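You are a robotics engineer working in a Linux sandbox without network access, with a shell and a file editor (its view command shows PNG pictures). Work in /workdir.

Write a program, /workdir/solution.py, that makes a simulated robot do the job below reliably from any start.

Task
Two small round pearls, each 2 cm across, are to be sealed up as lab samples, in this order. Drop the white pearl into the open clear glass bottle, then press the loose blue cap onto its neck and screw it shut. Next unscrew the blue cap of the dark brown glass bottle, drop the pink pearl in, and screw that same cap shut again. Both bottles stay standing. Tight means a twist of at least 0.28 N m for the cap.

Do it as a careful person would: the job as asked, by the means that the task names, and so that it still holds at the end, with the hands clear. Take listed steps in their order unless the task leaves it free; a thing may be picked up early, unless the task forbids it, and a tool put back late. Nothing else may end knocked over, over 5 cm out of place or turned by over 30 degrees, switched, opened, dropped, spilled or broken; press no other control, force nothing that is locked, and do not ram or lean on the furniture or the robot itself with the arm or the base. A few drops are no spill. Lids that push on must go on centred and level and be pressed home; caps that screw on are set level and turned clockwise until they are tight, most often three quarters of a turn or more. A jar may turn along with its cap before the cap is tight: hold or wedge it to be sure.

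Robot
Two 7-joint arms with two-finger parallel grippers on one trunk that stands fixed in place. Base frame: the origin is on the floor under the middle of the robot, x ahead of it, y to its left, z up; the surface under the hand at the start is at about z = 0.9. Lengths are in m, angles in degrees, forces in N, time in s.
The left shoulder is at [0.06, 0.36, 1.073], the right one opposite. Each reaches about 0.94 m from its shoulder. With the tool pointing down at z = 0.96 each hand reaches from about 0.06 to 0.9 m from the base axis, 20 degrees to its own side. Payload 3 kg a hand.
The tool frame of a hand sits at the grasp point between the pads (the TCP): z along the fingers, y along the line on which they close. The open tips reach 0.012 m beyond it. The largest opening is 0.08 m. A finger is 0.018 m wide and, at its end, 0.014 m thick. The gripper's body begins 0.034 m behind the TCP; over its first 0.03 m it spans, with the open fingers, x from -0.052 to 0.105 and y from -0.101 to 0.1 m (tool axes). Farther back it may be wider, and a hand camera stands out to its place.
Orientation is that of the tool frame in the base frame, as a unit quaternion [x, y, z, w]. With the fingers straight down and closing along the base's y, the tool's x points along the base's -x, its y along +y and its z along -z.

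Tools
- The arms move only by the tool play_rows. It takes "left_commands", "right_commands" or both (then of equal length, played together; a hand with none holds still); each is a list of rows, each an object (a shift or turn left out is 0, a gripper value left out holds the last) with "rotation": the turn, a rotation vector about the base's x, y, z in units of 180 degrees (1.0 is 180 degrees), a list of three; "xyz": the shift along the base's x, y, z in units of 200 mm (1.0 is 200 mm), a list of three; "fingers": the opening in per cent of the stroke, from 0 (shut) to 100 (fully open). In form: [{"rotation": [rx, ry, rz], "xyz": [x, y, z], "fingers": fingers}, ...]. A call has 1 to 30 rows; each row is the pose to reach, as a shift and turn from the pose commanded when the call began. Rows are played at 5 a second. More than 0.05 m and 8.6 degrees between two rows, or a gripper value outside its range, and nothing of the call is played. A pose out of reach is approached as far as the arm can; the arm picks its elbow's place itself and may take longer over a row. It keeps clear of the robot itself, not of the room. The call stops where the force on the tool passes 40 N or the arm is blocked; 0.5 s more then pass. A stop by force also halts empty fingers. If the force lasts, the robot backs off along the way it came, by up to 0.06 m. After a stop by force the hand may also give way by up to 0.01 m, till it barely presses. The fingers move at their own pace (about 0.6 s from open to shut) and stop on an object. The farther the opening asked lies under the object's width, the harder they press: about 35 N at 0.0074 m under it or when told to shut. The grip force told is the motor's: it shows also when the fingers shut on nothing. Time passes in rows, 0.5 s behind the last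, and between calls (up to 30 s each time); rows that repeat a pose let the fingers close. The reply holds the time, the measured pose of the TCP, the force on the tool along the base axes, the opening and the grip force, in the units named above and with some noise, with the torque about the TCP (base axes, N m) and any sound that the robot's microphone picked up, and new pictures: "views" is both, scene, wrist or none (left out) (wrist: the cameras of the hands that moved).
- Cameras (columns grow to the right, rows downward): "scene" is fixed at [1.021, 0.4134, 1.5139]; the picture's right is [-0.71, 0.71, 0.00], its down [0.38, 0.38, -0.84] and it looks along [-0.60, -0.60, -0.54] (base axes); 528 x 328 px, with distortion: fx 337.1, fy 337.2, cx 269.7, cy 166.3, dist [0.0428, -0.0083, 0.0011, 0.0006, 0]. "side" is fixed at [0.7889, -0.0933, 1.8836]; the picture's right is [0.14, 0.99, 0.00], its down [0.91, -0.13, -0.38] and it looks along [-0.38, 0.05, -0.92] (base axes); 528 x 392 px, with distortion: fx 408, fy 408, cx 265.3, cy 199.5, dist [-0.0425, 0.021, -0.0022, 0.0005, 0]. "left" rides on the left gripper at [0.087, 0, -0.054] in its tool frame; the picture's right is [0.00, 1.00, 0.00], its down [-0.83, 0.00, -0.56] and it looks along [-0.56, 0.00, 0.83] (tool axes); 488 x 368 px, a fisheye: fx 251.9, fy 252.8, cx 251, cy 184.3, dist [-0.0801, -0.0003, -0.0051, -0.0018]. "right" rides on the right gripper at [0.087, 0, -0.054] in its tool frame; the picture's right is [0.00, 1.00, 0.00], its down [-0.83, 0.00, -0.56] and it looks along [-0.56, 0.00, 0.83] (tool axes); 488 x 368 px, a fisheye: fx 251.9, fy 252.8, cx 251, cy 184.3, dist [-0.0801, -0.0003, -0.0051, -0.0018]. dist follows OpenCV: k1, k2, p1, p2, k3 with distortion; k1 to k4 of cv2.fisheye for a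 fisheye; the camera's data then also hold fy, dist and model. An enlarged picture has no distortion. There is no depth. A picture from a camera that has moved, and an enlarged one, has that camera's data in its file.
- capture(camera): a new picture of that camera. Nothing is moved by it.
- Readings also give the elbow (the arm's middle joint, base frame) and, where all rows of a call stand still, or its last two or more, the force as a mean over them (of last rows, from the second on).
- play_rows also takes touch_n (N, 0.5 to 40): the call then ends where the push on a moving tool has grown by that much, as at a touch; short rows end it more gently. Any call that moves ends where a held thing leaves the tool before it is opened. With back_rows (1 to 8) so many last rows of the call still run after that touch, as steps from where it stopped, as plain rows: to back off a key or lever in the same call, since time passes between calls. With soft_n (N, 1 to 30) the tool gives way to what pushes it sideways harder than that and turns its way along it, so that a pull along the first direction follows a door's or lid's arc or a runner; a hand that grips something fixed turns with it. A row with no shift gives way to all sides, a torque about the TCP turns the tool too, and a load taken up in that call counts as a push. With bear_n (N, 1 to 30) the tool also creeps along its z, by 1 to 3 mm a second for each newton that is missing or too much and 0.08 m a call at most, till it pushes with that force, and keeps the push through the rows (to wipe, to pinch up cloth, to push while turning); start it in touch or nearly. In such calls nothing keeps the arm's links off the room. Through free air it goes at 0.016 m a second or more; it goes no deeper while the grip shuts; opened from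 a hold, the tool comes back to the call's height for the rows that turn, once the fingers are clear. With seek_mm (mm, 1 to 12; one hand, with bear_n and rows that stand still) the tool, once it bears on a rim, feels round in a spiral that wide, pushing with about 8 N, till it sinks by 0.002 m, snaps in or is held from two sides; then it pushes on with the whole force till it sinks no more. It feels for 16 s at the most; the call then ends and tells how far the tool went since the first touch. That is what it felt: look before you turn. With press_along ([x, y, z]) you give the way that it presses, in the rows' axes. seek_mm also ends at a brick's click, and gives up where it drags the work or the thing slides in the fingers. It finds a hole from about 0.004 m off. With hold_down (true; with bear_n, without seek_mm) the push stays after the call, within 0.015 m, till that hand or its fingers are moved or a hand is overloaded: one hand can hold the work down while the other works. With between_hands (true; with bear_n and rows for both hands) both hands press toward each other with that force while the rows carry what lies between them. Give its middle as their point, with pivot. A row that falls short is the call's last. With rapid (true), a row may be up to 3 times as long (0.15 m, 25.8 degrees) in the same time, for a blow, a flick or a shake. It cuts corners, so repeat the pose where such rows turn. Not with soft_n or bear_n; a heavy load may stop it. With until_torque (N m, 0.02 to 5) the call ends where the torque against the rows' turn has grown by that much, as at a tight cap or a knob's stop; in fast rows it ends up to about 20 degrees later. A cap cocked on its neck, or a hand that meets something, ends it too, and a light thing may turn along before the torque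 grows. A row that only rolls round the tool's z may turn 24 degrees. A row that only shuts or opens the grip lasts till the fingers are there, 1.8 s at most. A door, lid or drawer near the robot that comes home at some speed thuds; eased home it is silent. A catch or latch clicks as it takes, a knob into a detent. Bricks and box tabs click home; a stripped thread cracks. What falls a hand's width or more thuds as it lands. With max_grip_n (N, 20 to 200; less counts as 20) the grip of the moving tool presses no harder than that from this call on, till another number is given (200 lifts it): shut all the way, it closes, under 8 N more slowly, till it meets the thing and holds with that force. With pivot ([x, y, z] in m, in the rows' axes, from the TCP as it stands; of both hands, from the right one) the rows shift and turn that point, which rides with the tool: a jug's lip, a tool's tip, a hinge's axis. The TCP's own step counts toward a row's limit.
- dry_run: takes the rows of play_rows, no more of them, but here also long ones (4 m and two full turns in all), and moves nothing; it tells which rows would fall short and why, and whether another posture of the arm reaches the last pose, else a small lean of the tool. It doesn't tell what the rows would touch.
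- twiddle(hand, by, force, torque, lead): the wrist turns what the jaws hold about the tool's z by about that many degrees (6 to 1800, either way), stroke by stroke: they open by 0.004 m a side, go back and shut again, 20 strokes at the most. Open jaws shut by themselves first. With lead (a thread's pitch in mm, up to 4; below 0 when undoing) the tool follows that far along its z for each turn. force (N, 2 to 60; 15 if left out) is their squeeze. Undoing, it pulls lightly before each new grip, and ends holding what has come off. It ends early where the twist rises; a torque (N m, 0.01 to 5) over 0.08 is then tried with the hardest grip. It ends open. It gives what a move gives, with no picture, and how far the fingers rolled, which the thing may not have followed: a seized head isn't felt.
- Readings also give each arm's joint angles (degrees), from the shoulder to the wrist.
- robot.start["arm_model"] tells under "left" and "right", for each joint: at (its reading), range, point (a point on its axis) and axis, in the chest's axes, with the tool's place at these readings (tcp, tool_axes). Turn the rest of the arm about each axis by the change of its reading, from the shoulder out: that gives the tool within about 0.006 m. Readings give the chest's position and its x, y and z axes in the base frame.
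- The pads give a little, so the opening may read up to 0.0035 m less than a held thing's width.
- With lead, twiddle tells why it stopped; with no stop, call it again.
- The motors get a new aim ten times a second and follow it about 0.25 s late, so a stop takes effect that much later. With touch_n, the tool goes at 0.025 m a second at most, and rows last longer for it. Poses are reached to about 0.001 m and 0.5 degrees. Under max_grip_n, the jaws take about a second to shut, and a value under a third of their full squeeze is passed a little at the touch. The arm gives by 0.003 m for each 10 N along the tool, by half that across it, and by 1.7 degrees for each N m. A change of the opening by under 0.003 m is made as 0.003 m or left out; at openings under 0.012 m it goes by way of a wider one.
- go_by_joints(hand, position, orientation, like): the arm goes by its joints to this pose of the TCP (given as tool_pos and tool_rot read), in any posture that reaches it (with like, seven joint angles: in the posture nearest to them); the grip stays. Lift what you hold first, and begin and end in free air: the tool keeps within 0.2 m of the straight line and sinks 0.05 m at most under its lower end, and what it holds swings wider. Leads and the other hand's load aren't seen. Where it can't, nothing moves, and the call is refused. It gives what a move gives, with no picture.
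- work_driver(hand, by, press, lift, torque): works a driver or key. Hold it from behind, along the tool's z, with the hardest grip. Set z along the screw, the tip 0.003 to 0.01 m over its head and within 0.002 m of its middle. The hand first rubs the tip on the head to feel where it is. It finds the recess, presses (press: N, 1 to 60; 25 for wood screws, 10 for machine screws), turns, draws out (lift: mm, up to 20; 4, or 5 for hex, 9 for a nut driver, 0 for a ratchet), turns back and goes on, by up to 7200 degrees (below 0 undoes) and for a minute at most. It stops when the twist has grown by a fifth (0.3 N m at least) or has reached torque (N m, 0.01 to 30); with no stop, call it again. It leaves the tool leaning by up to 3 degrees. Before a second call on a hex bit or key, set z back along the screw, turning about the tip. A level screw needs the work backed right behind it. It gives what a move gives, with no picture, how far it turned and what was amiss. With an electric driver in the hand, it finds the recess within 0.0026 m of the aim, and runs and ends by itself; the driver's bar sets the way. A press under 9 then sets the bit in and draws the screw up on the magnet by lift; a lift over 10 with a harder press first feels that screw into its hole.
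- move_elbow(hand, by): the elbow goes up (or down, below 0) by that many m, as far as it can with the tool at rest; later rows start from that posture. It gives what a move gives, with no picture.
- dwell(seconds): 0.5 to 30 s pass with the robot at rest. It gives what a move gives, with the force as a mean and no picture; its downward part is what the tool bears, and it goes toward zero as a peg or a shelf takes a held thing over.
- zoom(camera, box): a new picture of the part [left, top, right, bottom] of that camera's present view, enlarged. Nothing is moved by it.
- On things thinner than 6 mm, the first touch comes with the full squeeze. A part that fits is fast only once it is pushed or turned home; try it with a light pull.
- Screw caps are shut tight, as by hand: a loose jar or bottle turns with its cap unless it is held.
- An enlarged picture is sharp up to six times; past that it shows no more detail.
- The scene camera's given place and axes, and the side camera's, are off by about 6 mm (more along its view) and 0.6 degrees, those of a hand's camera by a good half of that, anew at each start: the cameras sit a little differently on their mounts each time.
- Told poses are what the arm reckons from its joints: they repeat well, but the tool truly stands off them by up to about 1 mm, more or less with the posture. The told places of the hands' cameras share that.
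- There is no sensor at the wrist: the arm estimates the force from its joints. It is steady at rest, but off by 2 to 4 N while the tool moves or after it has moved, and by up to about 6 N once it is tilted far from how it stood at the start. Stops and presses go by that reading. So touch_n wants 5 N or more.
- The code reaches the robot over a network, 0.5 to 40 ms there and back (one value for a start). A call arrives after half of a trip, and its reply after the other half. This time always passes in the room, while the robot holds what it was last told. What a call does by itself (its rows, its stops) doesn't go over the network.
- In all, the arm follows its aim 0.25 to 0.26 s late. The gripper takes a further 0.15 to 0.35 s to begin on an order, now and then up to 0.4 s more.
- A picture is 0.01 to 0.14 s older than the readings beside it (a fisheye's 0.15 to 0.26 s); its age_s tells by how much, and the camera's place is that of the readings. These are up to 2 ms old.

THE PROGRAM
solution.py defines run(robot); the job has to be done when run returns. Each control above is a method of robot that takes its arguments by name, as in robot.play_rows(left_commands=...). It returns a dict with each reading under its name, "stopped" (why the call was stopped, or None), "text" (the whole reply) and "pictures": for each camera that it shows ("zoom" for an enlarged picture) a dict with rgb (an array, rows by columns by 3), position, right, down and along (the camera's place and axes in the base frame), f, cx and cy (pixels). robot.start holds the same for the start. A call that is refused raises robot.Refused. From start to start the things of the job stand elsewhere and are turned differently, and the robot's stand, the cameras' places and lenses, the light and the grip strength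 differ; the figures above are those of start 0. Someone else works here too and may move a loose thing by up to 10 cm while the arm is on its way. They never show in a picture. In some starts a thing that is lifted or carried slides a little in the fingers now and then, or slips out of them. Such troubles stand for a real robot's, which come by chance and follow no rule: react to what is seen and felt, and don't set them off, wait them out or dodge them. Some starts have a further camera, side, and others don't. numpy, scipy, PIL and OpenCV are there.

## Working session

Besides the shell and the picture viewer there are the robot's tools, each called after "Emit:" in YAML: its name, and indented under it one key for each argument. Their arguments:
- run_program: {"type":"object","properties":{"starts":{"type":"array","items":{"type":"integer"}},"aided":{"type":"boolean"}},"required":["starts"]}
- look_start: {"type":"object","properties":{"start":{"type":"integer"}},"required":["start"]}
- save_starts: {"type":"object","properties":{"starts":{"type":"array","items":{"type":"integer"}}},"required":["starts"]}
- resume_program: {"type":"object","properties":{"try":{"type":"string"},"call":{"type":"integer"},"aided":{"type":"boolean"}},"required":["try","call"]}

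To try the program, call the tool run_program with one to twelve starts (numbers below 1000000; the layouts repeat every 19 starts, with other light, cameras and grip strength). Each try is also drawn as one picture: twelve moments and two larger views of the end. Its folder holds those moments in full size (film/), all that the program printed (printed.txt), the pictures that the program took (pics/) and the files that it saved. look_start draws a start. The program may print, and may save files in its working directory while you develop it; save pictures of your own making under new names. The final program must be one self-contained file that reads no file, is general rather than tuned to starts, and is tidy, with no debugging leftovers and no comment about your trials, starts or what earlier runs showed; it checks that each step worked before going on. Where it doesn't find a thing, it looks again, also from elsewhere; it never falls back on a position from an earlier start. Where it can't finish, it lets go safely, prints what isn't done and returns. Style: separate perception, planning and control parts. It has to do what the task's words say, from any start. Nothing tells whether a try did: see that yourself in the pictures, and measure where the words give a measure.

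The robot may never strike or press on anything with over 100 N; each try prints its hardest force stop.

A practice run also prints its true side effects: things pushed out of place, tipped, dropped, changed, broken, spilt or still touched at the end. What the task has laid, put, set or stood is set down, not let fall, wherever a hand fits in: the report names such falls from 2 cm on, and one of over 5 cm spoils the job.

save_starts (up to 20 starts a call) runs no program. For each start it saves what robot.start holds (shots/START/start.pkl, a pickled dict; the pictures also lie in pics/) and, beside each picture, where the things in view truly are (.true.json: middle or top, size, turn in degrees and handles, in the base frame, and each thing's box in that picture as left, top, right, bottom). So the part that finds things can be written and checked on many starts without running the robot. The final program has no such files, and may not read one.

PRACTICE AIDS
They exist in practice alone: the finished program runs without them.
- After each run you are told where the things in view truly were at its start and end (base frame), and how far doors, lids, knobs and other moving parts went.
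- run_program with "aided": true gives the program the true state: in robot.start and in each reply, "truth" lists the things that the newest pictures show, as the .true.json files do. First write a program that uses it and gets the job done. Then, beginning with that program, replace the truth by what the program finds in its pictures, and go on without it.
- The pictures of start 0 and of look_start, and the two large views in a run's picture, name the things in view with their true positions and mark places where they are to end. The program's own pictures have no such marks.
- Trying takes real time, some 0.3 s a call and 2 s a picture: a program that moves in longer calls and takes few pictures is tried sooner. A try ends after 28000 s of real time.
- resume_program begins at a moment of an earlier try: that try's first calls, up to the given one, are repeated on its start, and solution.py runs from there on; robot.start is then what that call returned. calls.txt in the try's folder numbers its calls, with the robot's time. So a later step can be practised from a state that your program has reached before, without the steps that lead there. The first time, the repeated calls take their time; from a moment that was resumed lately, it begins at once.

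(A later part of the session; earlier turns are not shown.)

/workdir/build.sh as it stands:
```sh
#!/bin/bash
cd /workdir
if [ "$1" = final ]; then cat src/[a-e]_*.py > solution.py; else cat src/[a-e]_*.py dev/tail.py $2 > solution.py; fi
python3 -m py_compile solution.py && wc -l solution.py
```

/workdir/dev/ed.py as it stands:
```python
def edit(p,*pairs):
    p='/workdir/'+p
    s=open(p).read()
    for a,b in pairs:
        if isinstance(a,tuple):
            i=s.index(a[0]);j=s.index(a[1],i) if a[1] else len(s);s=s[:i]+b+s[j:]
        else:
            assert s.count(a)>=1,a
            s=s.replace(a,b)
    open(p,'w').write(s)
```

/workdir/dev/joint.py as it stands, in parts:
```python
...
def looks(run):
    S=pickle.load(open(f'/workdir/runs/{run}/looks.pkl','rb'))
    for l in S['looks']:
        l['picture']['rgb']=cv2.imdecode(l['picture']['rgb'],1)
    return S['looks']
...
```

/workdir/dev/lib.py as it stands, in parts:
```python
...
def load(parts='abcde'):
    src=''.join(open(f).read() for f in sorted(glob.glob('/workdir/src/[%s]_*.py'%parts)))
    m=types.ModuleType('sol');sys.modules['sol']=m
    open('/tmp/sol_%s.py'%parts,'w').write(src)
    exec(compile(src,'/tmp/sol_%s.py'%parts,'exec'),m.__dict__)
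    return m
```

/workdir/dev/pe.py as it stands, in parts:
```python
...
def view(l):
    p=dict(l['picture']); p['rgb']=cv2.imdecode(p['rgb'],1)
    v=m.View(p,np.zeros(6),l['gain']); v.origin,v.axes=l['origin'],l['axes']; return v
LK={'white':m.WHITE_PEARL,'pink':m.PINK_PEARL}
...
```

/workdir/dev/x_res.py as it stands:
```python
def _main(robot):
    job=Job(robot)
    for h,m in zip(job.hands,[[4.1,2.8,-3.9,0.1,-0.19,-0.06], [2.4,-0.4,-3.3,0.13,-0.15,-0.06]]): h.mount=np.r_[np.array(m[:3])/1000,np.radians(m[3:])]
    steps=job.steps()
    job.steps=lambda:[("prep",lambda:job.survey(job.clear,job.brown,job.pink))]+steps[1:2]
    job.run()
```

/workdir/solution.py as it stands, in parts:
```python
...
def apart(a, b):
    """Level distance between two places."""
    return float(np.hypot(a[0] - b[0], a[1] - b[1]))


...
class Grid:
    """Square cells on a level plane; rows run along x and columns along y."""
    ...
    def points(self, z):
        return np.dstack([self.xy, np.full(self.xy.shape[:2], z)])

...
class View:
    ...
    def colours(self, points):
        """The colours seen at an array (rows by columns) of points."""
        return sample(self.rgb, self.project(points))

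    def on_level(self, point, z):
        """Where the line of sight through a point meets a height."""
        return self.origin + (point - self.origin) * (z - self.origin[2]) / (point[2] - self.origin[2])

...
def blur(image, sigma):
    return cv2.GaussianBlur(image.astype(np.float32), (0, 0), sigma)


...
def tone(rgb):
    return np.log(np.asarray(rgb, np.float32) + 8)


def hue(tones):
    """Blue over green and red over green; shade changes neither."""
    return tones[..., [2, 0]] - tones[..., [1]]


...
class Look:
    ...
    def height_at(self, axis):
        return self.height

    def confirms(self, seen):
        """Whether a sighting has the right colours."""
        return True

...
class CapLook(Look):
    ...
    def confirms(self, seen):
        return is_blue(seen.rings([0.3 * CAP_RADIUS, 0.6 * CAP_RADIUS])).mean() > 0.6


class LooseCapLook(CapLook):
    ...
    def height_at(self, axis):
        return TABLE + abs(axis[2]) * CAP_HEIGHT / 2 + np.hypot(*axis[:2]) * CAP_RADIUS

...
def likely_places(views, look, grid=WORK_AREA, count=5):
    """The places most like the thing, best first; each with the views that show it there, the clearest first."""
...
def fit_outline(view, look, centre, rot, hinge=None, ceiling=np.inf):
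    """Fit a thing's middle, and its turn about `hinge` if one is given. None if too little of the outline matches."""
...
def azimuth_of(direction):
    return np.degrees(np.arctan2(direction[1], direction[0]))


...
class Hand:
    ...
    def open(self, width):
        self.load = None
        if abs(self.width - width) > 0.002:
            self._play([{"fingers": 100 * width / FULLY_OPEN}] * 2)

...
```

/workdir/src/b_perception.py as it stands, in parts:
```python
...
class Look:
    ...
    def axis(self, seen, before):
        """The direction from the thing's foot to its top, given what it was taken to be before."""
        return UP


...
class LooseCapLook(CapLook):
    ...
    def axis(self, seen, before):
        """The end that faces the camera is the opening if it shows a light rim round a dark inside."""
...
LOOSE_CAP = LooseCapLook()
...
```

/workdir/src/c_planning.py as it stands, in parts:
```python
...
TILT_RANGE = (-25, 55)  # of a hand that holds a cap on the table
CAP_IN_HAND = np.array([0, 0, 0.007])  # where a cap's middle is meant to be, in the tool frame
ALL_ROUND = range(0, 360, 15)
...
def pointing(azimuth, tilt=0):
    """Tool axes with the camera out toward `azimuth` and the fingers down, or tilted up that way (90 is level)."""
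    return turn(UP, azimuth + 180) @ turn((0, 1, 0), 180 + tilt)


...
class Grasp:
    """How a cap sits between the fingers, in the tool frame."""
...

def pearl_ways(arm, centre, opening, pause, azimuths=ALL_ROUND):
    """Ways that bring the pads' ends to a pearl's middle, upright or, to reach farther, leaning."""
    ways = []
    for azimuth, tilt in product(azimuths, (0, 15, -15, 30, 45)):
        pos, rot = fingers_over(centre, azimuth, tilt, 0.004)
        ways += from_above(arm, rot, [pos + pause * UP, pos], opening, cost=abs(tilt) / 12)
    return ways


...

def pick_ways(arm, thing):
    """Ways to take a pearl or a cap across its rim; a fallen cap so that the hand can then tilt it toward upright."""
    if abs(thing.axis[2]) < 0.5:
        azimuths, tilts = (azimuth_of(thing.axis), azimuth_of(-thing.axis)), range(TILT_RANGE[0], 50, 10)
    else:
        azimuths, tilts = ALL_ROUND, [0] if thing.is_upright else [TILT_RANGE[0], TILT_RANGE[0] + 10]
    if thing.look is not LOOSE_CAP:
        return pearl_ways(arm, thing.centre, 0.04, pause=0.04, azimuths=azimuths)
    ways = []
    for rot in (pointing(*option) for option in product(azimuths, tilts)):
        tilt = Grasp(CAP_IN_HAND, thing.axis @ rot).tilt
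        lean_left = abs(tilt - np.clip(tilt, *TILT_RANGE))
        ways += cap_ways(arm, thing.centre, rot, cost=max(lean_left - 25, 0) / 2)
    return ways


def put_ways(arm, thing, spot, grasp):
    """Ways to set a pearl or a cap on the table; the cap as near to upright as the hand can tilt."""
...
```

```bash
cd /workdir; ./build.sh final; cat > dev/pe2.py <<'EOF'
import sys,pickle,cv2,numpy as np
sys.path.insert(0,'/workdir'); sys.path.insert(0,'/workdir/dev')
import solution as m
from pe import view,LK
ims=[]
for l in pickle.load(open(sys.argv[1]+'/looks.pkl','rb'))['looks']:
    if l['look'] in LK and l['call'] in map(int,sys.argv[2:]):
        v=view(l); look=LK[l['look']]; e=l['expected']
        grid=m.Grid(e[:2]-0.06,e[:2]+0.06,0.001)
        print('call',l['call'])
        for place,_ in m.likely_places([v],look,grid,count=3):
            if m.apart(place,e)<0.02:
                for rot,h in look.poses:
                    s=m.fit_outline(v,look,v.on_level(place,look.height_at(rot[:,2])),rot,h)
                    if s: print('  ',place.round(3),'up' if h is None else 'az %.0f'%(m.azimuth_of(s.rot[:,2])%180),'sh %.2f rise %.1f'%(s.share,1000*s.rise),look.confirms(s),s.place.round(4))
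        ims.append(cv2.resize(v.rgb.astype(np.uint8),(300,300)))
cv2.imwrite('view/pe2.png',np.hstack(ims)[...,::-1])
EOF
python3 dev/pe2.py runs/045_start214 13 29 32 45 50 99
```

```text
1784 solution.py
call 13
   [ 0.615 -0.293  0.906] az 60 sh 0.85 rise -3.2 False [ 0.6093 -0.2951]
   [ 0.615 -0.293  0.906] az 60 sh 0.85 rise -3.1 False [ 0.6093 -0.2951]
call 29
   [ 0.611 -0.29   0.906] az 58 sh 1.00 rise -5.8 True [ 0.6092 -0.2931]
   [ 0.611 -0.29   0.906] az 58 sh 1.00 rise -5.8 True [ 0.6092 -0.2931]
   [ 0.611 -0.29   0.906] az 58 sh 1.00 rise -5.4 True [ 0.6092 -0.2931]
call 32
call 45
   [ 0.605 -0.3    0.906] up sh 0.96 rise 0.7 True [ 0.6067 -0.2963]
   [ 0.605 -0.3    0.906] az 52 sh 0.94 rise 0.1 True [ 0.6093 -0.2919]
   [ 0.605 -0.3    0.906] az 52 sh 0.94 rise 0.1 True [ 0.6093 -0.2919]
   [ 0.605 -0.3    0.906] az 52 sh 0.94 rise 0.1 True [ 0.6093 -0.2919]
call 50
   [ 0.614 -0.292  0.906] az 60 sh 0.94 rise -0.1 True [ 0.6086 -0.2934]
   [ 0.614 -0.292  0.906] az 61 sh 0.94 rise -0.2 True [ 0.6086 -0.2934]
   [ 0.614 -0.292  0.906] az 61 sh 0.94 rise -0.2 True [ 0.6086 -0.2934]
call 99
   [ 0.61  -0.29   0.906] az 59 sh 1.00 rise -2.5 True [ 0.6088 -0.2928]
   [ 0.61  -0.29   0.906] az 59 sh 1.00 rise -2.5 True [ 0.6088 -0.2928]
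   [ 0.61  -0.29   0.906] az 59 sh 1.00 rise -2.5 True [ 0.6088 -0.2928]
```

View /workdir/view/pe2.png

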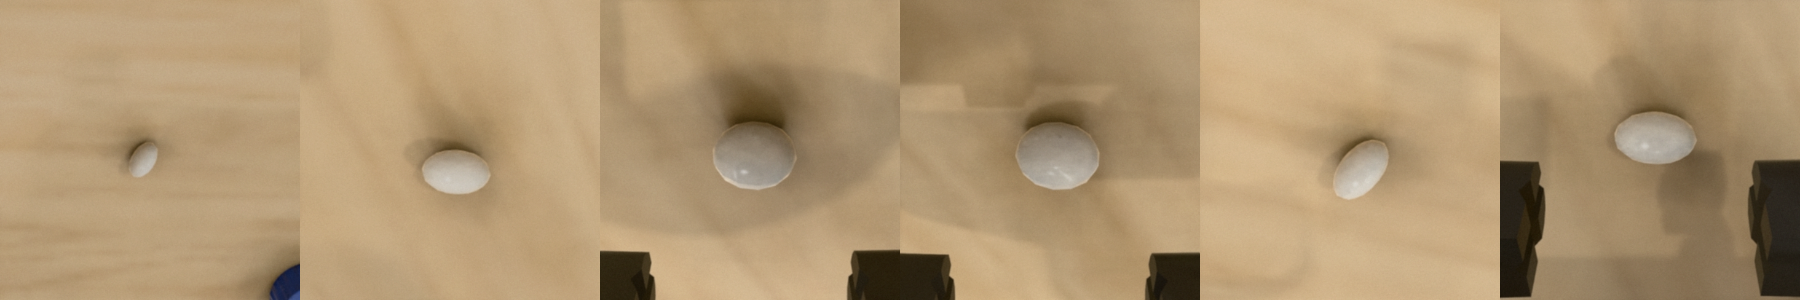

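```bash
cd /workdir/dev; cat > /tmp/e1.py <<'EOF'
from ed import edit
edit('src/c_planning.py',
("def pearl_ways(arm, centre, opening, pause, azimuths=ALL_ROUND):","def pearl_ways(arm, centre, opening, pause, azimuths=ALL_ROUND, tilts=(0, 15, -15, 30, 45)):"),
("product(azimuths, (0, 15, -15, 30, 45))","product(azimuths, tilts)"),
(('''def pick_ways(arm, thing):''','''        tilt = Grasp(CAP_IN_HAND, thing.axis @ rot).tilt'''),
'''def pick_ways(arm, thing):
    """Ways to take a pearl or a cap from the table, across its rim.

    Over a pearl on edge the hand leans, so that the camera looks down on that edge. A fallen cap is taken so that the
    hand can then tilt it toward upright.
    """
    along_axis = azimuth_of(thing.axis), azimuth_of(-thing.axis)
    if thing.look is not LOOSE_CAP:
        options = {} if thing.is_upright else {"azimuths": along_axis, "tilts": (25, 35, 45)}
        return pearl_ways(arm, thing.centre, 0.04, pause=0.04, **options)
    if abs(thing.axis[2]) < 0.5:
        options = product(along_axis, range(TILT_RANGE[0], 50, 10))
    else:
        options = product(ALL_ROUND, [0] if thing.is_upright else [TILT_RANGE[0], TILT_RANGE[0] + 10])
    ways = []
    for rot in (pointing(*option) for option in options):
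'''))
EOF
PYTHONPATH=. python3 /tmp/e1.py; cd ..; ./build.sh dev dev/x_res.py
```

```text
1899 solution.py
```

Emit:
resume_program:
  try: "042_start214"
  call: 104
  aided: true

```text
start 214: the program ran to its end; ended at 164 s after 73 calls; force stops 0; side effects: none; picture: runs/046_start214/film.png
truly, at the start (base frame, m): coin pearl middle [0.587, -0.397, 0.906], turned -83.0 degrees; lab bottle top [0.598, -0.026, 0.905], turned 38.0 degrees; lab bottle middle [0.598, -0.026, 0.968], turned 38.0 degrees; lab bottle middle [0.746, 0.041, 0.968], turned 50.0 degrees; coin pearl middle [0.763, 0.46, 0.906], turned -11.0 degrees; lab bottle top [0.746, 0.041, 0.905], turned 50.0 degrees; cap middle [0.746, 0.041, 1.029], turned 50.0 degrees
truly, at the end (base frame, m): coin pearl middle [0.542, -0.002, 0.915], turned -112.0 degrees; lab bottle top [0.549, 0.016, 0.905], turned 48.0 degrees; lab bottle middle [0.549, 0.016, 0.968], turned 48.0 degrees; lab bottle middle [0.746, 0.041, 0.968], turned 50.0 degrees; coin pearl middle [0.763, 0.46, 0.906], turned -11.0 degrees; lab bottle top [0.746, 0.041, 0.905], turned 50.0 degrees
truly, parts that move: flat-nose pliers moving handle turns from 0 (shut) to 30 (open) degrees: 5 at the start, 5 to 5 on the way, 5 at the end; round-nose pliers moving handle turns from 0 (shut) to 30 (open) degrees: 5 at the start, 5 to 5 on the way, 5 at the end
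Both pearls are sealed in their bottles.
calls 71 robot time 164.2 real 108
```

```bash
cd /workdir; awk 'length>120' src/*.py; python3 -m pyflakes --version 2>/dev/null; rm -rf old/src_v9; cp -r src old/src_v9; ./build.sh dev
```

```text
1893 solution.py
```

Emit:
run_program:
  starts: [221,222,223,224,225,226,227,228,229,230,231,232]
  aided: true

```text
start 221: the program ran to its end; ended at 779 s after 537 calls; force stops 0; side effects: none; picture: runs/047_start221/film.png
truly, at the start (base frame, m): coin pearl middle [0.572, -0.054, 0.906], turned 172.0 degrees; lab bottle top [0.547, -0.226, 0.905], turned 134.0 degrees; lab bottle middle [0.547, -0.226, 0.968], turned 134.0 degrees; lab bottle middle [0.611, 0.144, 0.968], turned 8.0 degrees; coin pearl middle [0.852, 0.401, 0.906], turned 149.0 degrees; lab bottle top [0.611, 0.144, 0.905], turned 8.0 degrees; cap middle [0.611, 0.144, 1.029], turned 8.0 degrees; cap middle [0.71, -0.17, 0.913], turned 90.0 degrees; dice keyring middle [0.826, -0.322, 0.909], turned 83.0 degrees; resin bear keyring middle [0.832, -0.26, 0.915], turned 83.0 degrees; swivel clasp middle [0.829, -0.384, 0.903], turned 84.0 degrees; flower charm middle [0.829, -0.446, 0.904], turned 89.0 degrees; resin pendant middle [0.84, -0.14, 0.902], turned 90.0 degrees
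truly, at the end (base frame, m): coin pearl middle [0.548, -0.227, 0.911], turned 157.0 degrees; lab bottle top [0.547, -0.226, 0.905], turned 133.0 degrees; lab bottle middle [0.547, -0.226, 0.968], turned 133.0 degrees; lab bottle middle [0.612, 0.145, 0.968], turned 8.0 degrees; coin pearl middle [0.599, 0.159, 0.911], turned 64.0 degrees; lab bottle top [0.612, 0.145, 0.905], turned 8.0 degrees; cap middle [0.547, -0.226, 1.029], turned 143.0 degrees; cap middle [0.612, 0.145, 1.029], turned 9.0 degrees
truly, parts that move: flat-nose pliers moving handle turns from 0 (shut) to 30 (open) degrees: 5 at the start, 5 to 5 on the way, 5 at the end; round-nose pliers moving handle turns from 0 (shut) to 30 (open) degrees: 5 at the start, 5 to 5 on the way, 5 at the end
Trying to drop the pink pearl into the brown bottle: the pink pearl slipped out of the left hand.
Trying to drop the pink pearl into the brown bottle: the pink pearl slipped out of the left hand.
Both pearls are sealed in their bottles.
calls 537 robot time 778.5 real 1749

start 222: the program ran to its end; ended at 625 s after 411 calls; force stops 0; side effects: none; picture: runs/047_start222/film.png
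truly, at the start (base frame, m): coin pearl middle [0.551, -0.151, 0.906], turned 161.0 degrees; lab bottle top [0.55, -0.3, 0.905], turned 157.0 degrees; lab bottle middle [0.55, -0.3, 0.968], turned 157.0 degrees; lab bottle middle [0.622, -0.019, 0.968], turned 161.0 degrees; coin pearl middle [0.751, 0.354, 0.906], turned 70.0 degrees; cap middle [0.622, -0.019, 1.029], turned 161.0 degrees
truly, at the end (base frame, m): coin pearl middle [0.55, -0.3, 0.911], turned 130.0 degrees; lab bottle top [0.549, -0.3, 0.905], turned 156.0 degrees; lab bottle middle [0.549, -0.3, 0.968], turned 156.0 degrees; lab bottle middle [0.621, -0.017, 0.968], turned 159.0 degrees; coin pearl middle [0.622, -0.019, 0.911], turned 24.0 degrees; lab bottle top [0.621, -0.017, 0.905], turned 159.0 degrees; cap middle [0.549, -0.3, 1.029], turned 128.0 degrees
truly, parts that move: flat-nose pliers moving handle turns from 0 (shut) to 30 (open) degrees: 5 at the start, 5 to 5 on the way, 5 at the end; round-nose pliers moving handle turns from 0 (shut) to 30 (open) degrees: 5 at the start, 5 to 5 on the way, 5 at the end
Both pearls are sealed in their bottles.
calls 411 robot time 624.5 real 1438

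start 223: the program ran to its end; ended at 633 s after 398 calls; force stops 0; side effects: none; picture: runs/047_start223/film.png
truly, at the start (base frame, m): coin pearl middle [0.672, -0.088, 0.906], turned -34.0 degrees; lab bottle top [0.542, -0.091, 0.905], turned 65.0 degrees; lab bottle middle [0.542, -0.091, 0.968], turned 65.0 degrees; lab bottle middle [0.539, 0.218, 0.968], turned 5.0 degrees; coin pearl middle [0.826, 0.34, 0.906], turned -92.0 degrees; lab bottle top [0.539, 0.218, 0.905], turned 5.0 degrees; cap middle [0.539, 0.218, 1.029], turned 5.0 degrees; cap middle [0.71, -0.22, 0.913], turned 90.0 degrees; resin bear keyring middle [0.832, -0.31, 0.915], turned 83.0 degrees; dice keyring middle [0.826, -0.372, 0.909], turned 83.0 degrees; resin pendant middle [0.84, -0.19, 0.902], turned 90.0 degrees; swivel clasp middle [0.829, -0.434, 0.903], turned 84.0 degrees
truly, at the end (base frame, m): coin pearl middle [0.538, -0.103, 0.911], turned -146.0 degrees; lab bottle top [0.542, -0.09, 0.905], turned 63.0 degrees; lab bottle middle [0.542, -0.09, 0.968], turned 63.0 degrees; lab bottle middle [0.538, 0.217, 0.968], turned 4.0 degrees; coin pearl middle [0.538, 0.217, 0.911], turned -93.0 degrees; lab bottle top [0.538, 0.217, 0.905], turned 4.0 degrees; cap middle [0.538, 0.217, 1.029], turned -102.0 degrees; cap middle [0.542, -0.09, 1.029], turned 89.0 degrees
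truly, parts that move: round-nose pliers moving handle turns from 0 (shut) to 30 (open) degrees: 5 at the start, 5 to 5 on the way, 5 at the end; flat-nose pliers moving handle turns from 0 (shut) to 30 (open) degrees: 5 at the start, 5 to 5 on the way, 5 at the end; hot foil press lever turns from 0 (shut) to 65 (open) degrees: -0 at the start, -0 to -0 on the way, -0 at the end
Both pearls are sealed in their bottles.
calls 398 robot time 632.9 real 1471

start 224: the program ran to its end; ended at 996 s after 759 calls; force stops 0; side effects: none; picture: runs/047_start224/film.png
truly, at the start (base frame, m): coin pearl middle [0.621, -0.111, 0.906], turned 65.0 degrees; lab bottle top [0.538, 0.055, 0.905], turned -116.0 degrees; lab bottle middle [0.538, 0.055, 0.968], turned -116.0 degrees; lab bottle middle [0.577, 0.192, 0.968], turned -126.0 degrees; coin pearl middle [0.743, 0.52, 0.906], turned 143.0 degrees; lab bottle top [0.577, 0.192, 0.905], turned -126.0 degrees; cap middle [0.577, 0.192, 1.029], turned -126.0 degrees
truly, at the end (base frame, m): coin pearl middle [0.539, 0.055, 0.911], turned 94.0 degrees; lab bottle top [0.537, 0.055, 0.905], turned -118.0 degrees; lab bottle middle [0.537, 0.055, 0.968], turned -118.0 degrees; lab bottle middle [0.574, 0.191, 0.968], turned -126.0 degrees; coin pearl middle [0.571, 0.191, 0.911], turned 114.0 degrees; lab bottle top [0.574, 0.191, 0.905], turned -126.0 degrees; cap middle [0.574, 0.191, 1.029], turned -128.0 degrees
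truly, parts that move: flat-nose pliers moving handle turns from 0 (shut) to 30 (open) degrees: 5 at the start, 5 to 5 on the way, 5 at the end; round-nose pliers moving handle turns from 0 (shut) to 30 (open) degrees: 5 at the start, 5 to 5 on the way, 5 at the end; hot foil press lever turns from 0 (shut) to 65 (open) degrees: -0 at the start, -0 to -0 on the way, -0 at the end
Trying to screw the loose cap onto the clear bottle: the cap slipped out of the right hand.
Trying to screw the brown bottle shut again: the cap slipped out of the right hand.
Both pearls are sealed in their bottles.
calls 759 robot time 995.9 real 2211

start 225: the program ran to its end; ended at 661 s after 463 calls; force stops 0; side effects: none; picture: runs/047_start225/film.png
truly, at the start (base frame, m): coin pearl middle [0.543, -0.166, 0.906], turned -113.0 degrees; lab bottle top [0.623, 0.063, 0.905], turned -99.0 degrees; lab bottle middle [0.623, 0.063, 0.968], turned -99.0 degrees; lab bottle middle [0.687, -0.048, 0.968], turned 96.0 degrees; coin pearl middle [0.857, 0.392, 0.906], turned 134.0 degrees; lab bottle top [0.687, -0.048, 0.905], turned 96.0 degrees; cap middle [0.687, -0.048, 1.029], turned 96.0 degrees; cap middle [0.71, -0.17, 0.913], turned 90.0 degrees
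truly, at the end (base frame, m): coin pearl middle [0.695, 0.087, 0.911], turned -99.0 degrees; lab bottle top [0.695, 0.086, 0.905], turned -97.0 degrees; lab bottle middle [0.695, 0.086, 0.968], turned -97.0 degrees; lab bottle middle [0.686, -0.049, 0.968], turned 96.0 degrees; coin pearl middle [0.686, -0.049, 0.911], turned 58.0 degrees; lab bottle top [0.686, -0.049, 0.905], turned 96.0 degrees
truly, parts that move: flat-nose pliers moving handle turns from 0 (shut) to 30 (open) degrees: 5 at the start, 5 to 5 on the way, 5 at the end; round-nose pliers moving handle turns from 0 (shut) to 30 (open) degrees: 5 at the start, 5 to 5 on the way, 5 at the end; bead scale tare key slides from 0 (shut) to 3 (open) mm: -0 at the start, -0 to -0 on the way, -0 at the end
Trying to find the things and check the hand cameras: the clear bottle is not where it was seen.
Both pearls are sealed in their bottles.
calls 463 robot time 661.1 real 1512

start 226: the program ran to its end; ended at 661 s after 442 calls; force stops 0; side effects: none; picture: runs/047_start226/film.png
truly, at the start (base frame, m): coin pearl middle [0.566, -0.138, 0.906], turned 156.0 degrees; lab bottle top [0.581, -0.261, 0.905], turned -112.0 degrees; lab bottle middle [0.581, -0.261, 0.968], turned -112.0 degrees; lab bottle middle [0.575, 0.213, 0.968], turned -102.0 degrees; coin pearl middle [0.764, 0.327, 0.906], turned 114.0 degrees; lab bottle top [0.575, 0.213, 0.905], turned -102.0 degrees; cap middle [0.575, 0.213, 1.029], turned -102.0 degrees; cap middle [0.71, -0.22, 0.913], turned 90.0 degrees; round-nose pliers middle [0.77, 0.26, 0.905], turned -175.0 degrees
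truly, at the end (base frame, m): coin pearl middle [0.584, -0.272, 0.911], turned -146.0 degrees; lab bottle middle [0.581, -0.261, 0.968], turned -113.0 degrees; lab bottle middle [0.575, 0.213, 0.968], turned -104.0 degrees; coin pearl middle [0.575, 0.213, 0.911], turned 171.0 degrees; lab bottle top [0.575, 0.213, 0.905], turned -104.0 degrees; cap middle [0.581, -0.261, 1.029], turned 8.0 degrees; cap middle [0.575, 0.213, 1.029], turned -5.0 degrees
truly, parts that move: flat-nose pliers moving handle turns from 0 (shut) to 30 (open) degrees: 5 at the start, 5 to 5 on the way, 5 at the end; round-nose pliers moving handle turns from 0 (shut) to 30 (open) degrees: 5 at the start, 5 to 5 on the way, 5 at the end
Both pearls are sealed in their bottles.
calls 442 robot time 661.1 real 1538

start 227: the program ran to its end; ended at 763 s after 479 calls; force stops 0; side effects: none; picture: runs/047_start227/film.png
truly, at the start (base frame, m): coin pearl middle [0.719, -0.27, 0.906], turned -6.0 degrees; lab bottle top [0.742, -0.034, 0.905], turned -137.0 degrees; lab bottle middle [0.742, -0.034, 0.968], turned -137.0 degrees; lab bottle middle [0.639, 0.076, 0.968], turned 77.0 degrees; coin pearl middle [0.8, 0.485, 0.906], turned 116.0 degrees; lab bottle top [0.639, 0.076, 0.905], turned 77.0 degrees; cap middle [0.639, 0.076, 1.029], turned 77.0 degrees; cap middle [0.71, -0.22, 0.913], turned 90.0 degrees
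truly, at the end (base frame, m): coin pearl middle [0.741, -0.034, 0.911], turned 100.0 degrees; lab bottle top [0.741, -0.033, 0.905], turned -136.0 degrees; lab bottle middle [0.741, -0.033, 0.968], turned -136.0 degrees; lab bottle middle [0.637, 0.077, 0.968], turned 74.0 degrees; coin pearl middle [0.637, 0.076, 0.911], turned 68.0 degrees; lab bottle top [0.637, 0.077, 0.905], turned 74.0 degrees
truly, parts that move: flat-nose pliers moving handle turns from 0 (shut) to 30 (open) degrees: 5 at the start, 5 to 5 on the way, 5 at the end; round-nose pliers moving handle turns from 0 (shut) to 30 (open) degrees: 5 at the start, 5 to 5 on the way, 5 at the end
Both pearls are sealed in their bottles.
calls 479 robot time 762.8 real 1712

start 228: the program ran to its end; ended at 615 s after 420 calls; force stops 0; side effects: none; picture: runs/047_start228/film.png
truly, at the start (base frame, m): coin pearl middle [0.678, -0.248, 0.906], turned -150.0 degrees; lab bottle top [0.639, -0.084, 0.905], turned 58.0 degrees; lab bottle middle [0.639, -0.084, 0.968], turned 58.0 degrees; lab bottle middle [0.545, 0.092, 0.968], turned 141.0 degrees; coin pearl middle [0.747, 0.054, 0.906], turned 135.0 degrees; lab bottle top [0.545, 0.092, 0.905], turned 141.0 degrees; cap middle [0.545, 0.092, 1.029], turned 141.0 degrees; cap middle [0.71, -0.17, 0.913], turned 90.0 degrees
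truly, at the end (base frame, m): coin pearl middle [0.643, -0.076, 0.911], turned -114.0 degrees; lab bottle top [0.639, -0.084, 0.905], turned 57.0 degrees; lab bottle middle [0.639, -0.084, 0.968], turned 57.0 degrees; lab bottle middle [0.546, 0.092, 0.968], turned 141.0 degrees; coin pearl middle [0.546, 0.092, 0.911], turned 135.0 degrees; lab bottle top [0.546, 0.092, 0.905], turned 141.0 degrees; cap middle [0.546, 0.092, 1.029], turned -122.0 degrees
truly, parts that move: flat-nose pliers moving handle turns from 0 (shut) to 30 (open) degrees: 5 at the start, 5 to 5 on the way, 5 at the end; round-nose pliers moving handle turns from 0 (shut) to 30 (open) degrees: 5 at the start, 5 to 5 on the way, 5 at the end
Both pearls are sealed in their bottles.
calls 420 robot time 614.6 real 1390

start 229: the program ran to its end; ended at 725 s after 485 calls; force stops 0; side effects: none; picture: runs/047_start229/film.png
truly, at the start (base frame, m): coin pearl middle [0.552, -0.287, 0.906], turned -86.0 degrees; lab bottle top [0.658, 0.087, 0.905], turned -159.0 degrees; lab bottle middle [0.658, 0.087, 0.968], turned -159.0 degrees; lab bottle middle [0.544, 0.147, 0.968], turned -94.0 degrees; coin pearl middle [0.745, 0.06, 0.906], turned -13.0 degrees; lab bottle top [0.544, 0.147, 0.905], turned -94.0 degrees; cap middle [0.544, 0.147, 1.029], turned -94.0 degrees; cap middle [0.71, -0.27, 0.913], turned 90.0 degrees
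truly, at the end (base frame, m): coin pearl middle [0.658, 0.083, 0.911], turned -56.0 degrees; lab bottle top [0.658, 0.083, 0.905], turned -158.0 degrees; lab bottle middle [0.658, 0.083, 0.968], turned -158.0 degrees; lab bottle middle [0.542, 0.149, 0.968], turned -95.0 degrees; coin pearl middle [0.525, 0.151, 0.911], turned 147.0 degrees; lab bottle top [0.542, 0.149, 0.905], turned -95.0 degrees; cap middle [0.542, 0.149, 1.029], turned -2.0 degrees
truly, parts that move: flat-nose pliers moving handle turns from 0 (shut) to 30 (open) degrees: 5 at the start, 5 to 5 on the way, 5 at the end; round-nose pliers moving handle turns from 0 (shut) to 30 (open) degrees: 5 at the start, 5 to 5 on the way, 5 at the end
Both pearls are sealed in their bottles.
calls 485 robot time 724.1 real 1641

start 230: the program ran to its end; ended at 640 s after 440 calls; force stops 0; side effects: none; picture: runs/047_start230/film.png
truly, at the start (base frame, m): coin pearl middle [0.626, -0.377, 0.906], turned -141.0 degrees; lab bottle top [0.585, -0.212, 0.905], turned 98.0 degrees; lab bottle middle [0.585, -0.212, 0.968], turned 98.0 degrees; lab bottle middle [0.608, -0.009, 0.968], turned -160.0 degrees; coin pearl middle [0.798, 0.313, 0.906], turned -51.0 degrees; lab bottle top [0.608, -0.009, 0.905], turned -160.0 degrees; cap middle [0.608, -0.009, 1.029], turned -160.0 degrees; cap middle [0.71, -0.32, 0.913], turned 90.0 degrees; flat-nose pliers moving handle middle [0.822, 0.05, 0.905], turned to 5.0 degrees (shut 0.0, open 30.0); flat-nose pliers middle [0.812, 0.078, 0.905], turned 170.0 degrees
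truly, at the end (base frame, m): coin pearl middle [0.584, -0.209, 0.911], turned -129.0 degrees; lab bottle top [0.585, -0.212, 0.905], turned 96.0 degrees; lab bottle middle [0.585, -0.212, 0.968], turned 96.0 degrees; lab bottle middle [0.609, -0.008, 0.968], turned -159.0 degrees; coin pearl middle [0.609, -0.007, 0.911], turned -80.0 degrees; lab bottle top [0.609, -0.008, 0.905], turned -159.0 degrees; cap middle [0.585, -0.212, 1.029], turned 163.0 degrees
truly, parts that move: flat-nose pliers moving handle turns from 0 (shut) to 30 (open) degrees: 5 at the start, 5 to 5 on the way, 5 at the end; round-nose pliers moving handle turns from 0 (shut) to 30 (open) degrees: 5 at the start, 5 to 5 on the way, 5 at the end
Both pearls are sealed in their bottles.
calls 440 robot time 640.0 real 1449

start 231: the program ran to its end; ended at 742 s after 492 calls; force stops 0; side effects: none; picture: runs/047_start231/film.png
truly, at the start (base frame, m): coin pearl middle [0.605, -0.115, 0.906], turned 147.0 degrees; lab bottle top [0.569, -0.324, 0.905], turned 48.0 degrees; lab bottle middle [0.569, -0.324, 0.968], turned 48.0 degrees; lab bottle middle [0.625, 0.354, 0.968], turned -88.0 degrees; coin pearl middle [0.651, 0.25, 0.906], turned 90.0 degrees; lab bottle top [0.625, 0.354, 0.905], turned -88.0 degrees; cap middle [0.625, 0.354, 1.029], turned -88.0 degrees; cap middle [0.71, -0.22, 0.913], turned 90.0 degrees
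truly, at the end (base frame, m): coin pearl middle [0.57, -0.325, 0.911], turned 132.0 degrees; lab bottle top [0.569, -0.324, 0.905], turned 48.0 degrees; lab bottle middle [0.569, -0.324, 0.968], turned 48.0 degrees; lab bottle middle [0.625, 0.352, 0.968], turned -88.0 degrees; coin pearl middle [0.626, 0.352, 0.911], turned 0.0 degrees; lab bottle top [0.625, 0.352, 0.905], turned -88.0 degrees; cap middle [0.569, -0.324, 1.029], turned -157.0 degrees; cap middle [0.625, 0.352, 1.029], turned 176.0 degrees
truly, parts that move: round-nose pliers moving handle turns from 0 (shut) to 30 (open) degrees: 5 at the start, 5 to 5 on the way, 5 at the end; flat-nose pliers moving handle turns from 0 (shut) to 30 (open) degrees: 5 at the start, 5 to 5 on the way, 5 at the end
Both pearls are sealed in their bottles.
calls 492 robot time 741.7 real 1641

start 232: the program ran to its end; ended at 815 s after 695 calls; force stops 0; side effects: none; picture: runs/047_start232/film.png
truly, at the start (base frame, m): coin pearl middle [0.599, -0.108, 0.906], turned 122.0 degrees; lab bottle top [0.572, 0.087, 0.905], turned -51.0 degrees; lab bottle middle [0.572, 0.087, 0.968], turned -51.0 degrees; lab bottle middle [0.62, 0.343, 0.968], turned 110.0 degrees; coin pearl middle [0.873, 0.126, 0.906], turned -68.0 degrees; lab bottle top [0.62, 0.343, 0.905], turned 110.0 degrees; cap middle [0.62, 0.343, 1.029], turned 110.0 degrees; cap middle [0.71, -0.17, 0.913], turned 90.0 degrees; resin pendant middle [0.84, -0.14, 0.902], turned 90.0 degrees; resin bear keyring middle [0.832, -0.26, 0.915], turned 83.0 degrees
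truly, at the end (base frame, m): coin pearl middle [0.572, 0.089, 0.911], turned 153.0 degrees; lab bottle top [0.572, 0.087, 0.905], turned -51.0 degrees; lab bottle middle [0.572, 0.087, 0.968], turned -51.0 degrees; lab bottle middle [0.619, 0.343, 0.968], turned 110.0 degrees; coin pearl middle [0.885, 0.032, 0.906], turned -66.0 degrees; lab bottle top [0.619, 0.343, 0.905], turned 110.0 degrees; cap middle [0.572, 0.087, 1.029], turned 108.0 degrees
truly, parts that move: round-nose pliers moving handle turns from 0 (shut) to 30 (open) degrees: 5 at the start, 5 to 5 on the way, 5 at the end; flat-nose pliers moving handle turns from 0 (shut) to 30 (open) degrees: 5 at the start, 5 to 5 on the way, 5 at the end; eyelet press lever turns from 0 (shut) to 65 (open) degrees: -0 at the start, -0 to -0 on the way, -0 at the end; resin curing lamp power switch turns from -26 (shut) to 26 (open) degrees: -26 at the start, -26 to -26 on the way, -26 at the end; resin curing lamp start key slides from 0 (shut) to 3 (open) mm: -0 at the start, -0 to -0 on the way, -0 at the end; hot foil press lever turns from 0 (shut) to 65 (open) degrees: -0 at the start, -0 to -0 on the way, -0 at the end
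Trying to drop the pink pearl into the brown bottle: the pink pearl is not where it was seen.
Trying to drop the pink pearl into the brown bottle: the pink pearl is not where it was seen.
Trying to drop the pink pearl into the brown bottle: the pink pearl is not where it was seen.
Trying to drop the pink pearl into the brown bottle: the pink pearl is not where it was seen.
Trying to drop the pink pearl into the brown bottle: the pink pearl is not where it was seen.
Trying to drop the pink pearl into the brown bottle: the pink pearl is not where it was seen.
Trying to drop the pink pearl into the brown bottle: the pink pearl is not where it was seen.
Trying to drop the pink pearl into the brown bottle: the pink pearl is not where it was seen.
Trying to drop the pink pearl into the brown bottle: the pink pearl is not where it was seen.
Trying to drop the pink pearl into the brown bottle: the pink pearl is not where it was seen.
Not done: drop the pink pearl into the brown bottle; screw the brown bottle shut again; put back the bottles that had to be moved.
calls 695 robot time 815.1 real 1651
```

```bash
cd /workdir; grep -v '\] pl\|\] go\|regrip' runs/047_start232/log.txt | grep -n 'pink\|PRINT' | cut -c1-175 | head -60
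```

```text
2:[2 3s] >> survey clear bottle brown bottle cap white pearl pink pearl
7:[11 5s] see pink exp [0.884 0.12 ] range 0.73 [0.8866 0.1208] dz 4.3 sh 1.00  true [0.873, 0.126, 0.906] tilt 0 ERR [13.6 -5.2]
35:[58 54s] see pink exp [0.8866 0.1208] range 0.73 [0.8756 0.1224] dz 0.3 sh 0.97  true [0.873, 0.126, 0.906] tilt 0 ERR [ 2.6 -3.6]
53:[93 108s] see pink exp [0.8756 0.1224] range 0.73 [0.8753 0.1223] dz -1.5 sh 0.94  true [0.873, 0.126, 0.906] tilt 0 ERR [ 2.3 -3.7]
81:[192 261s] see pink exp [0.8753 0.1223] range 0.73 [0.8758 0.1224] dz 0.1 sh 0.93  true [0.873, 0.126, 0.906] tilt 0 ERR [ 2.8 -3.6]
100:[266 396s] >> drop pink pearl brown bottle
105:[274 398s] see pink exp [0.8758 0.1224] range 0.73 [0.876 0.122] dz 1.6 sh 0.99  true [0.873, 0.126, 0.906] tilt 0 ERR [ 3. -4.]
106:[274 398s] >> pick left pink pearl
107:[274 398s] >> approach left pink pearl
108:[279 410s] see pink exp [0.876 0.122] range 0.27 [0.8747 0.1261] dz 1.6 sh 1.00  true [0.873, 0.126, 0.906] tilt 0 ERR [1.7 0.1]
109:[282 413s] see pink exp [0.8747 0.1261] range 0.12 NONE  true [0.885, 0.032, 0.906] tilt 0 
110:[283 416s] >> search pink pearl
111:[287 416s] see pink exp [0.8747 0.1261] range 0.27 NONE  true [0.885, 0.032, 0.906] tilt 0 
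112:[288 416s] see pink exp [0.8747 0.1261] range 0.85 NONE  true [0.885, 0.032, 0.906] tilt 0 
113:[289 416s] see pink exp [0.882 0.032] range 0.30 [0.8862 0.0322] dz 1.7 sh 1.00  true [0.885, 0.032, 0.906] tilt 0 ERR [1.2 0.2]
114:[292 423s] see pink exp [0.8862 0.0322] range 0.31 [0.8854 0.0333] dz 1.5 sh 1.00  true [0.885, 0.032, 0.906] tilt 0 ERR [0.4 1.3]
115:[295 426s] see pink exp [0.8854 0.0333] range 0.15 NONE  true [0.885, 0.032, 0.906] tilt 0 
116:[296 428s] >> search pink pearl
117:[300 429s] see pink exp [0.8854 0.0333] range 0.31 [0.8853 0.0336] dz -3.6 sh 0.82  true [0.885, 0.032, 0.906] tilt 0 ERR [0.3 1.6]
118:[301 429s] see pink exp [0.8853 0.0336] range 0.31 [0.8855 0.0334] dz 1.2 sh 1.00  true [0.885, 0.032, 0.906] tilt 0 ERR [0.5 1.4]
119:[304 433s] see pink exp [0.8855 0.0334] range 0.15 NONE  true [0.885, 0.032, 0.906] tilt 0 
120:[305 435s] >> search pink pearl
121:[309 436s] see pink exp [0.8855 0.0334] range 0.31 [0.8855 0.033 ] dz 1.7 sh 1.00  true [0.885, 0.032, 0.906] tilt 0 ERR [0.5 1. ]
122:[309 436s] PRINT Trying to drop the pink pearl into the brown bottle: the pink pearl is not where it was seen.
124:[312 443s] >> drop pink pearl brown bottle
129:[319 444s] see pink exp [0.8855 0.033 ] range 0.77 [0.8877 0.0281] dz -3.7 sh 1.00  true [0.885, 0.032, 0.906] tilt 0 ERR [ 2.7 -3.9]
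130:[319 444s] >> pick right pink pearl
131:[319 444s] >> approach right pink pearl
132:[324 456s] see pink exp [0.8877 0.0281] range 0.30 [0.8841 0.0319] dz -0.3 sh 1.00  true [0.885, 0.032, 0.906] tilt 0 ERR [-0.9 -0.1]
133:[327 459s] see pink exp [0.8841 0.0319] range 0.15 NONE  true [0.885, 0.032, 0.906] tilt 0 
134:[328 461s] >> search pink pearl
135:[332 462s] see pink exp [0.8841 0.0319] range 0.30 [0.884 0.032] dz 1.1 sh 1.00  true [0.885, 0.032, 0.906] tilt 0 ERR [-1. -0.]
136:[335 464s] see pink exp [0.884 0.032] range 0.30 [0.8842 0.0316] dz 0.8 sh 1.00  true [0.885, 0.032, 0.906] tilt 0 ERR [-0.8 -0.4]
137:[338 467s] see pink exp [0.8842 0.0316] range 0.15 NONE  true [0.885, 0.032, 0.906] tilt 0 
138:[339 470s] >> search pink pearl
139:[343 471s] see pink exp [0.8842 0.0316] range 0.30 [0.884 0.032] dz 1.8 sh 1.00  true [0.885, 0.032, 0.906] tilt 0 ERR [-1. -0.]
140:[344 471s] see pink exp [0.884 0.032] range 0.30 [0.884  0.0319] dz 0.5 sh 1.00  true [0.885, 0.032, 0.906] tilt 0 ERR [-1.  -0.1]
141:[347 474s] see pink exp [0.884  0.0319] range 0.15 NONE  true [0.885, 0.032, 0.906] tilt 0 
142:[348 477s] >> search pink pearl
143:[352 478s] see pink exp [0.884  0.0319] range 0.30 [0.8839 0.0319] dz -2.0 sh 0.92  true [0.885, 0.032, 0.906] tilt 0 ERR [-1.1 -0.1]
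144:[352 478s] PRINT Trying to drop the pink pearl into the brown bottle: the pink pearl is not where it was seen.
146:[355 484s] >> drop pink pearl brown bottle
151:[362 485s] see pink exp [0.8839 0.0319] range 0.77 [0.8877 0.028 ] dz -3.8 sh 1.00  true [0.885, 0.032, 0.906] tilt 0 ERR [ 2.7 -4. ]
152:[362 485s] >> pick left pink pearl
153:[362 485s] >> approach left pink pearl
154:[367 498s] see pink exp [0.8877 0.028 ] range 0.31 [0.8851 0.0338] dz -7.1 sh 0.86  true [0.885, 0.032, 0.906] tilt 0 ERR [0.1 1.8]
155:[370 501s] see pink exp [0.8851 0.0338] range 0.15 NONE  true [0.885, 0.032, 0.906] tilt 0 
156:[371 503s] >> search pink pearl
157:[375 504s] see pink exp [0.8851 0.0338] range 0.31 [0.8855 0.0334] dz 1.5 sh 1.00  true [0.885, 0.032, 0.906] tilt 0 ERR [0.5 1.4]
158:[378 507s] see pink exp [0.8855 0.0334] range 0.31 [0.8855 0.0334] dz -4.2 sh 0.82  true [0.885, 0.032, 0.906] tilt 0 ERR [0.5 1.4]
159:[381 510s] see pink exp [0.8855 0.0334] range 0.15 NONE  true [0.885, 0.032, 0.906] tilt 0 
160:[382 512s] >> search pink pearl
161:[386 513s] see pink exp [0.8855 0.0334] range 0.31 [0.8854 0.033 ] dz -0.4 sh 1.00  true [0.885, 0.032, 0.906] tilt 0 ERR [0.4 1. ]
162:[387 513s] see pink exp [0.8854 0.033 ] range 0.31 [0.8857 0.0329] dz -3.3 sh 0.85  true [0.885, 0.032, 0.906] tilt 0 ERR [0.7 0.9]
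163:[390 516s] see pink exp [0.8857 0.0329] range 0.15 NONE  true [0.885, 0.032, 0.906] tilt 0 
164:[391 518s] >> search pink pearl
165:[395 520s] see pink exp [0.8857 0.0329] range 0.31 [0.8852 0.0337] dz -3.9 sh 0.81  true [0.885, 0.032, 0.906] tilt 0 ERR [0.2 1.7]
166:[395 520s] PRINT Trying to drop the pink pearl into the brown bottle: the pink pearl is not where it was seen.
168:[398 526s] >> drop pink pearl brown bottle
173:[405 527s] see pink exp [0.8852 0.0337] range 0.77 [0.8878 0.0281] dz -2.5 sh 1.00  true [0.885, 0.032, 0.906] tilt 0 ERR [ 2.8 -3.9]
```

```bash
cd /workdir; ./build.sh final; grep '<< calibrate' runs/047_start232/log.txt; python3 dev/pe2.py runs/047_start232 292 295 300 304 327 370; cat >> dev/pe2.py <<'EOF'
EOF
```

```text
1790 solution.py
[30 30s] << calibrate [-1.4 -3.3  1.4] [-0.33  0.06  0.01]
[49 52s] << calibrate [-1.1 -0.5  6.1] [0.23 0.06 0.02]
call 292
   [0.884 0.033 0.906] up sh 1.00 rise 1.5 True [0.8854 0.0333]
call 295
call 300
   [0.884 0.033 0.906] up sh 0.82 rise -3.6 True [0.8853 0.0336]
call 304
call 327
call 370
```

View /workdir/view/pe2.png

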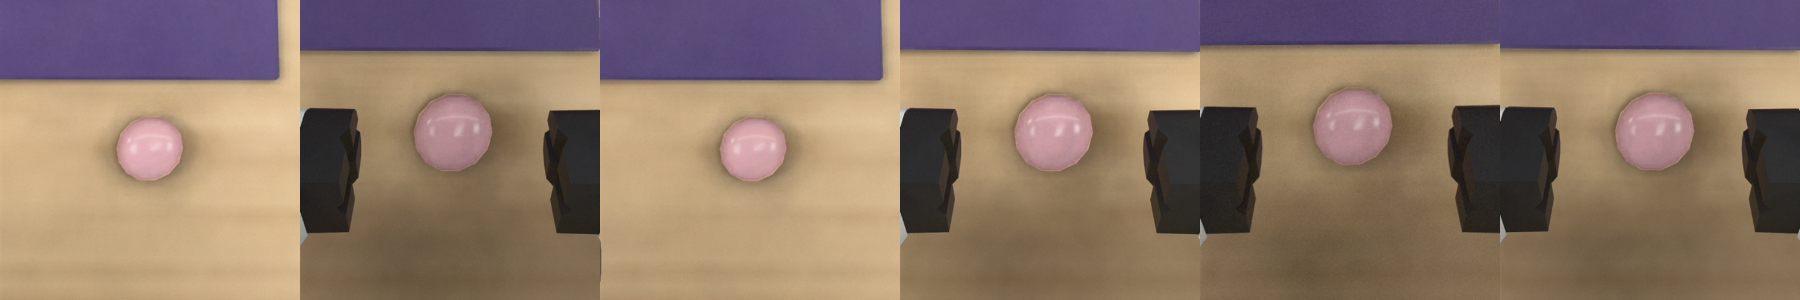

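```bash
cd /workdir; cat > /tmp/lk.py <<'EOF'
import sys,pickle,cv2,numpy as np
sys.path.insert(0,'/workdir'); sys.path.insert(0,'/workdir/dev')
import solution as m
from pe import view,LK
for run,calls in (('047_start232',(292,295,304,327,370)),('045_start214',(32,))):
  for l in pickle.load(open('runs/%s/looks.pkl'%run,'rb'))['looks']:
    if l['look'] in LK and l['call'] in calls:
        v=view(l); look=LK[l['look']]; e=l['expected']
        grid=m.Grid(e[:2]-0.06,e[:2]+0.06,0.001); flat=v.colours(grid.points(look.height)); step=0.001
        wood = cv2.medianBlur(flat.astype(np.uint8), 2 * int(0.03 / step) + 1)
        change = m.tone(m.blur(flat, 0.001 / step)) - m.tone(wood)
        match = np.exp(-((m.hue(change) - look.tint) ** 2).sum(-1) / 0.1 ** 2) * (change[..., 1] > -0.2)
        other = np.linalg.norm(m.hue(change), axis=-1) > 0.1
        print(l['call'],'wood',wood[60,60],'hue',m.hue(change)[60,60].round(2),'light %.2f match %.2f other %.2f'%(change[60,60,1],m.blur(match,4)[60,60],m.blur(other,16)[60,60]))
        for rot,h in look.poses[:3]:
            s=m.fit_outline(v,look,v.on_level(e,look.height_at(rot[:,2])),rot,h)
            if s: print('     direct',h is None,'sh %.2f rise %.1f'%(s.share,1000*s.rise),look.confirms(s),s.place.round(4))
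EOF
python3 /tmp/lk.py; cat dev/reg.py | head -40
```

```text
292 wood [202 171 132] hue [0.27 0.04] light 0.11 match 0.91 other 0.32
     direct True sh 0.86 rise -1.3 True [0.8855 0.033 ]
295 wood [141 118  97] hue [0.22 0.07] light 0.18 match 0.57 other 0.57
     direct True sh 1.00 rise 1.4 True [0.8857 0.0324]
304 wood [158 132 110] hue [0.2  0.07] light 0.18 match 0.54 other 0.57
     direct True sh 1.00 rise 1.4 True [0.886  0.0325]
327 wood [141 118  96] hue [0.21 0.04] light 0.25 match 0.62 other 0.57
     direct True sh 1.00 rise 1.4 True [0.8846 0.0328]
370 wood [147 122 102] hue [0.2  0.07] light 0.18 match 0.54 other 0.57
     direct True sh 1.00 rise 1.4 True [0.8858 0.0325]
32 wood [163 140 107] hue [ 0.1  -0.04] light -0.11 match 0.17 other 0.25
# regression on logged looks: reg.py kinds runs...
from t4 import *
import collections
LK={'white':m.WHITE_PEARL,'pink':m.PINK_PEARL,'cap':m.LOOSE_CAP,'capped':m.CAPPED_BOTTLE,'mouth':m.OPEN_BOTTLE,'inside':m.BOTTLED_PEARL}
kinds=sys.argv[1].split(',');rows=collections.defaultdict(list)
for run in sys.argv[2:]:
    done=set()
    for l in looks(run):
        k=l['look']
        if k not in kinds: continue
        key=(k,tuple(l['origin'].round(2)),tuple(l['expected'].round(2)))
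        if key in done: continue
        done.add(key)
        v=view(l);s=m.measure(v,LK[k],l['expected'],l.get('within',0.02));t=l['truth'];r=np.linalg.norm(v.origin-l['expected'])
        there=t is not None and m.apart(t['centre'],l['expected'])<0.015 and (k!='capped' or t['centre'][2]>1)
        if s is None and (there or l['found'] is not None): print('MISS',run,l['call'],k,'r%.2f'%r,'before',l['found'] is not None)
        if s is not None and l['found'] is None: print('new',run,l['call'],k,'r%.2f sh %.2f'%(r,s.share),there)
        if s is not None and there:
            old=l['found'] is not None and 1000*(l['found'][2]-LK[k].height)
            rows[k,'near' if r<0.2 else 'mid' if r<0.32 else 'far'].append((s.share,1000*s.rise,old or np.nan,1000*m.apart(s.place,t['centre']),l['call']>60))
            if s.share<0.72: print('low',run,l['call'],k,'r%.2f sh %.2f'%(r,s.share))
for k,R in sorted(rows.items()):
    R=np.array(R);C=R[R[:,4]>0]
    if len(C): print(k,len(R),'share min %.2f med %.2f'%(R[:,0].min(),np.median(R[:,0])),'rise %.1f+-%.1f (old %.1f+-%.1f)'%(C[:,1].mean(),C[:,1].std(),np.nanmean(C[:,2]),np.nanstd(C[:,2])),'err med %.1f max %.1f'%(np.median(C[:,3]),C[:,3].max()))
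```

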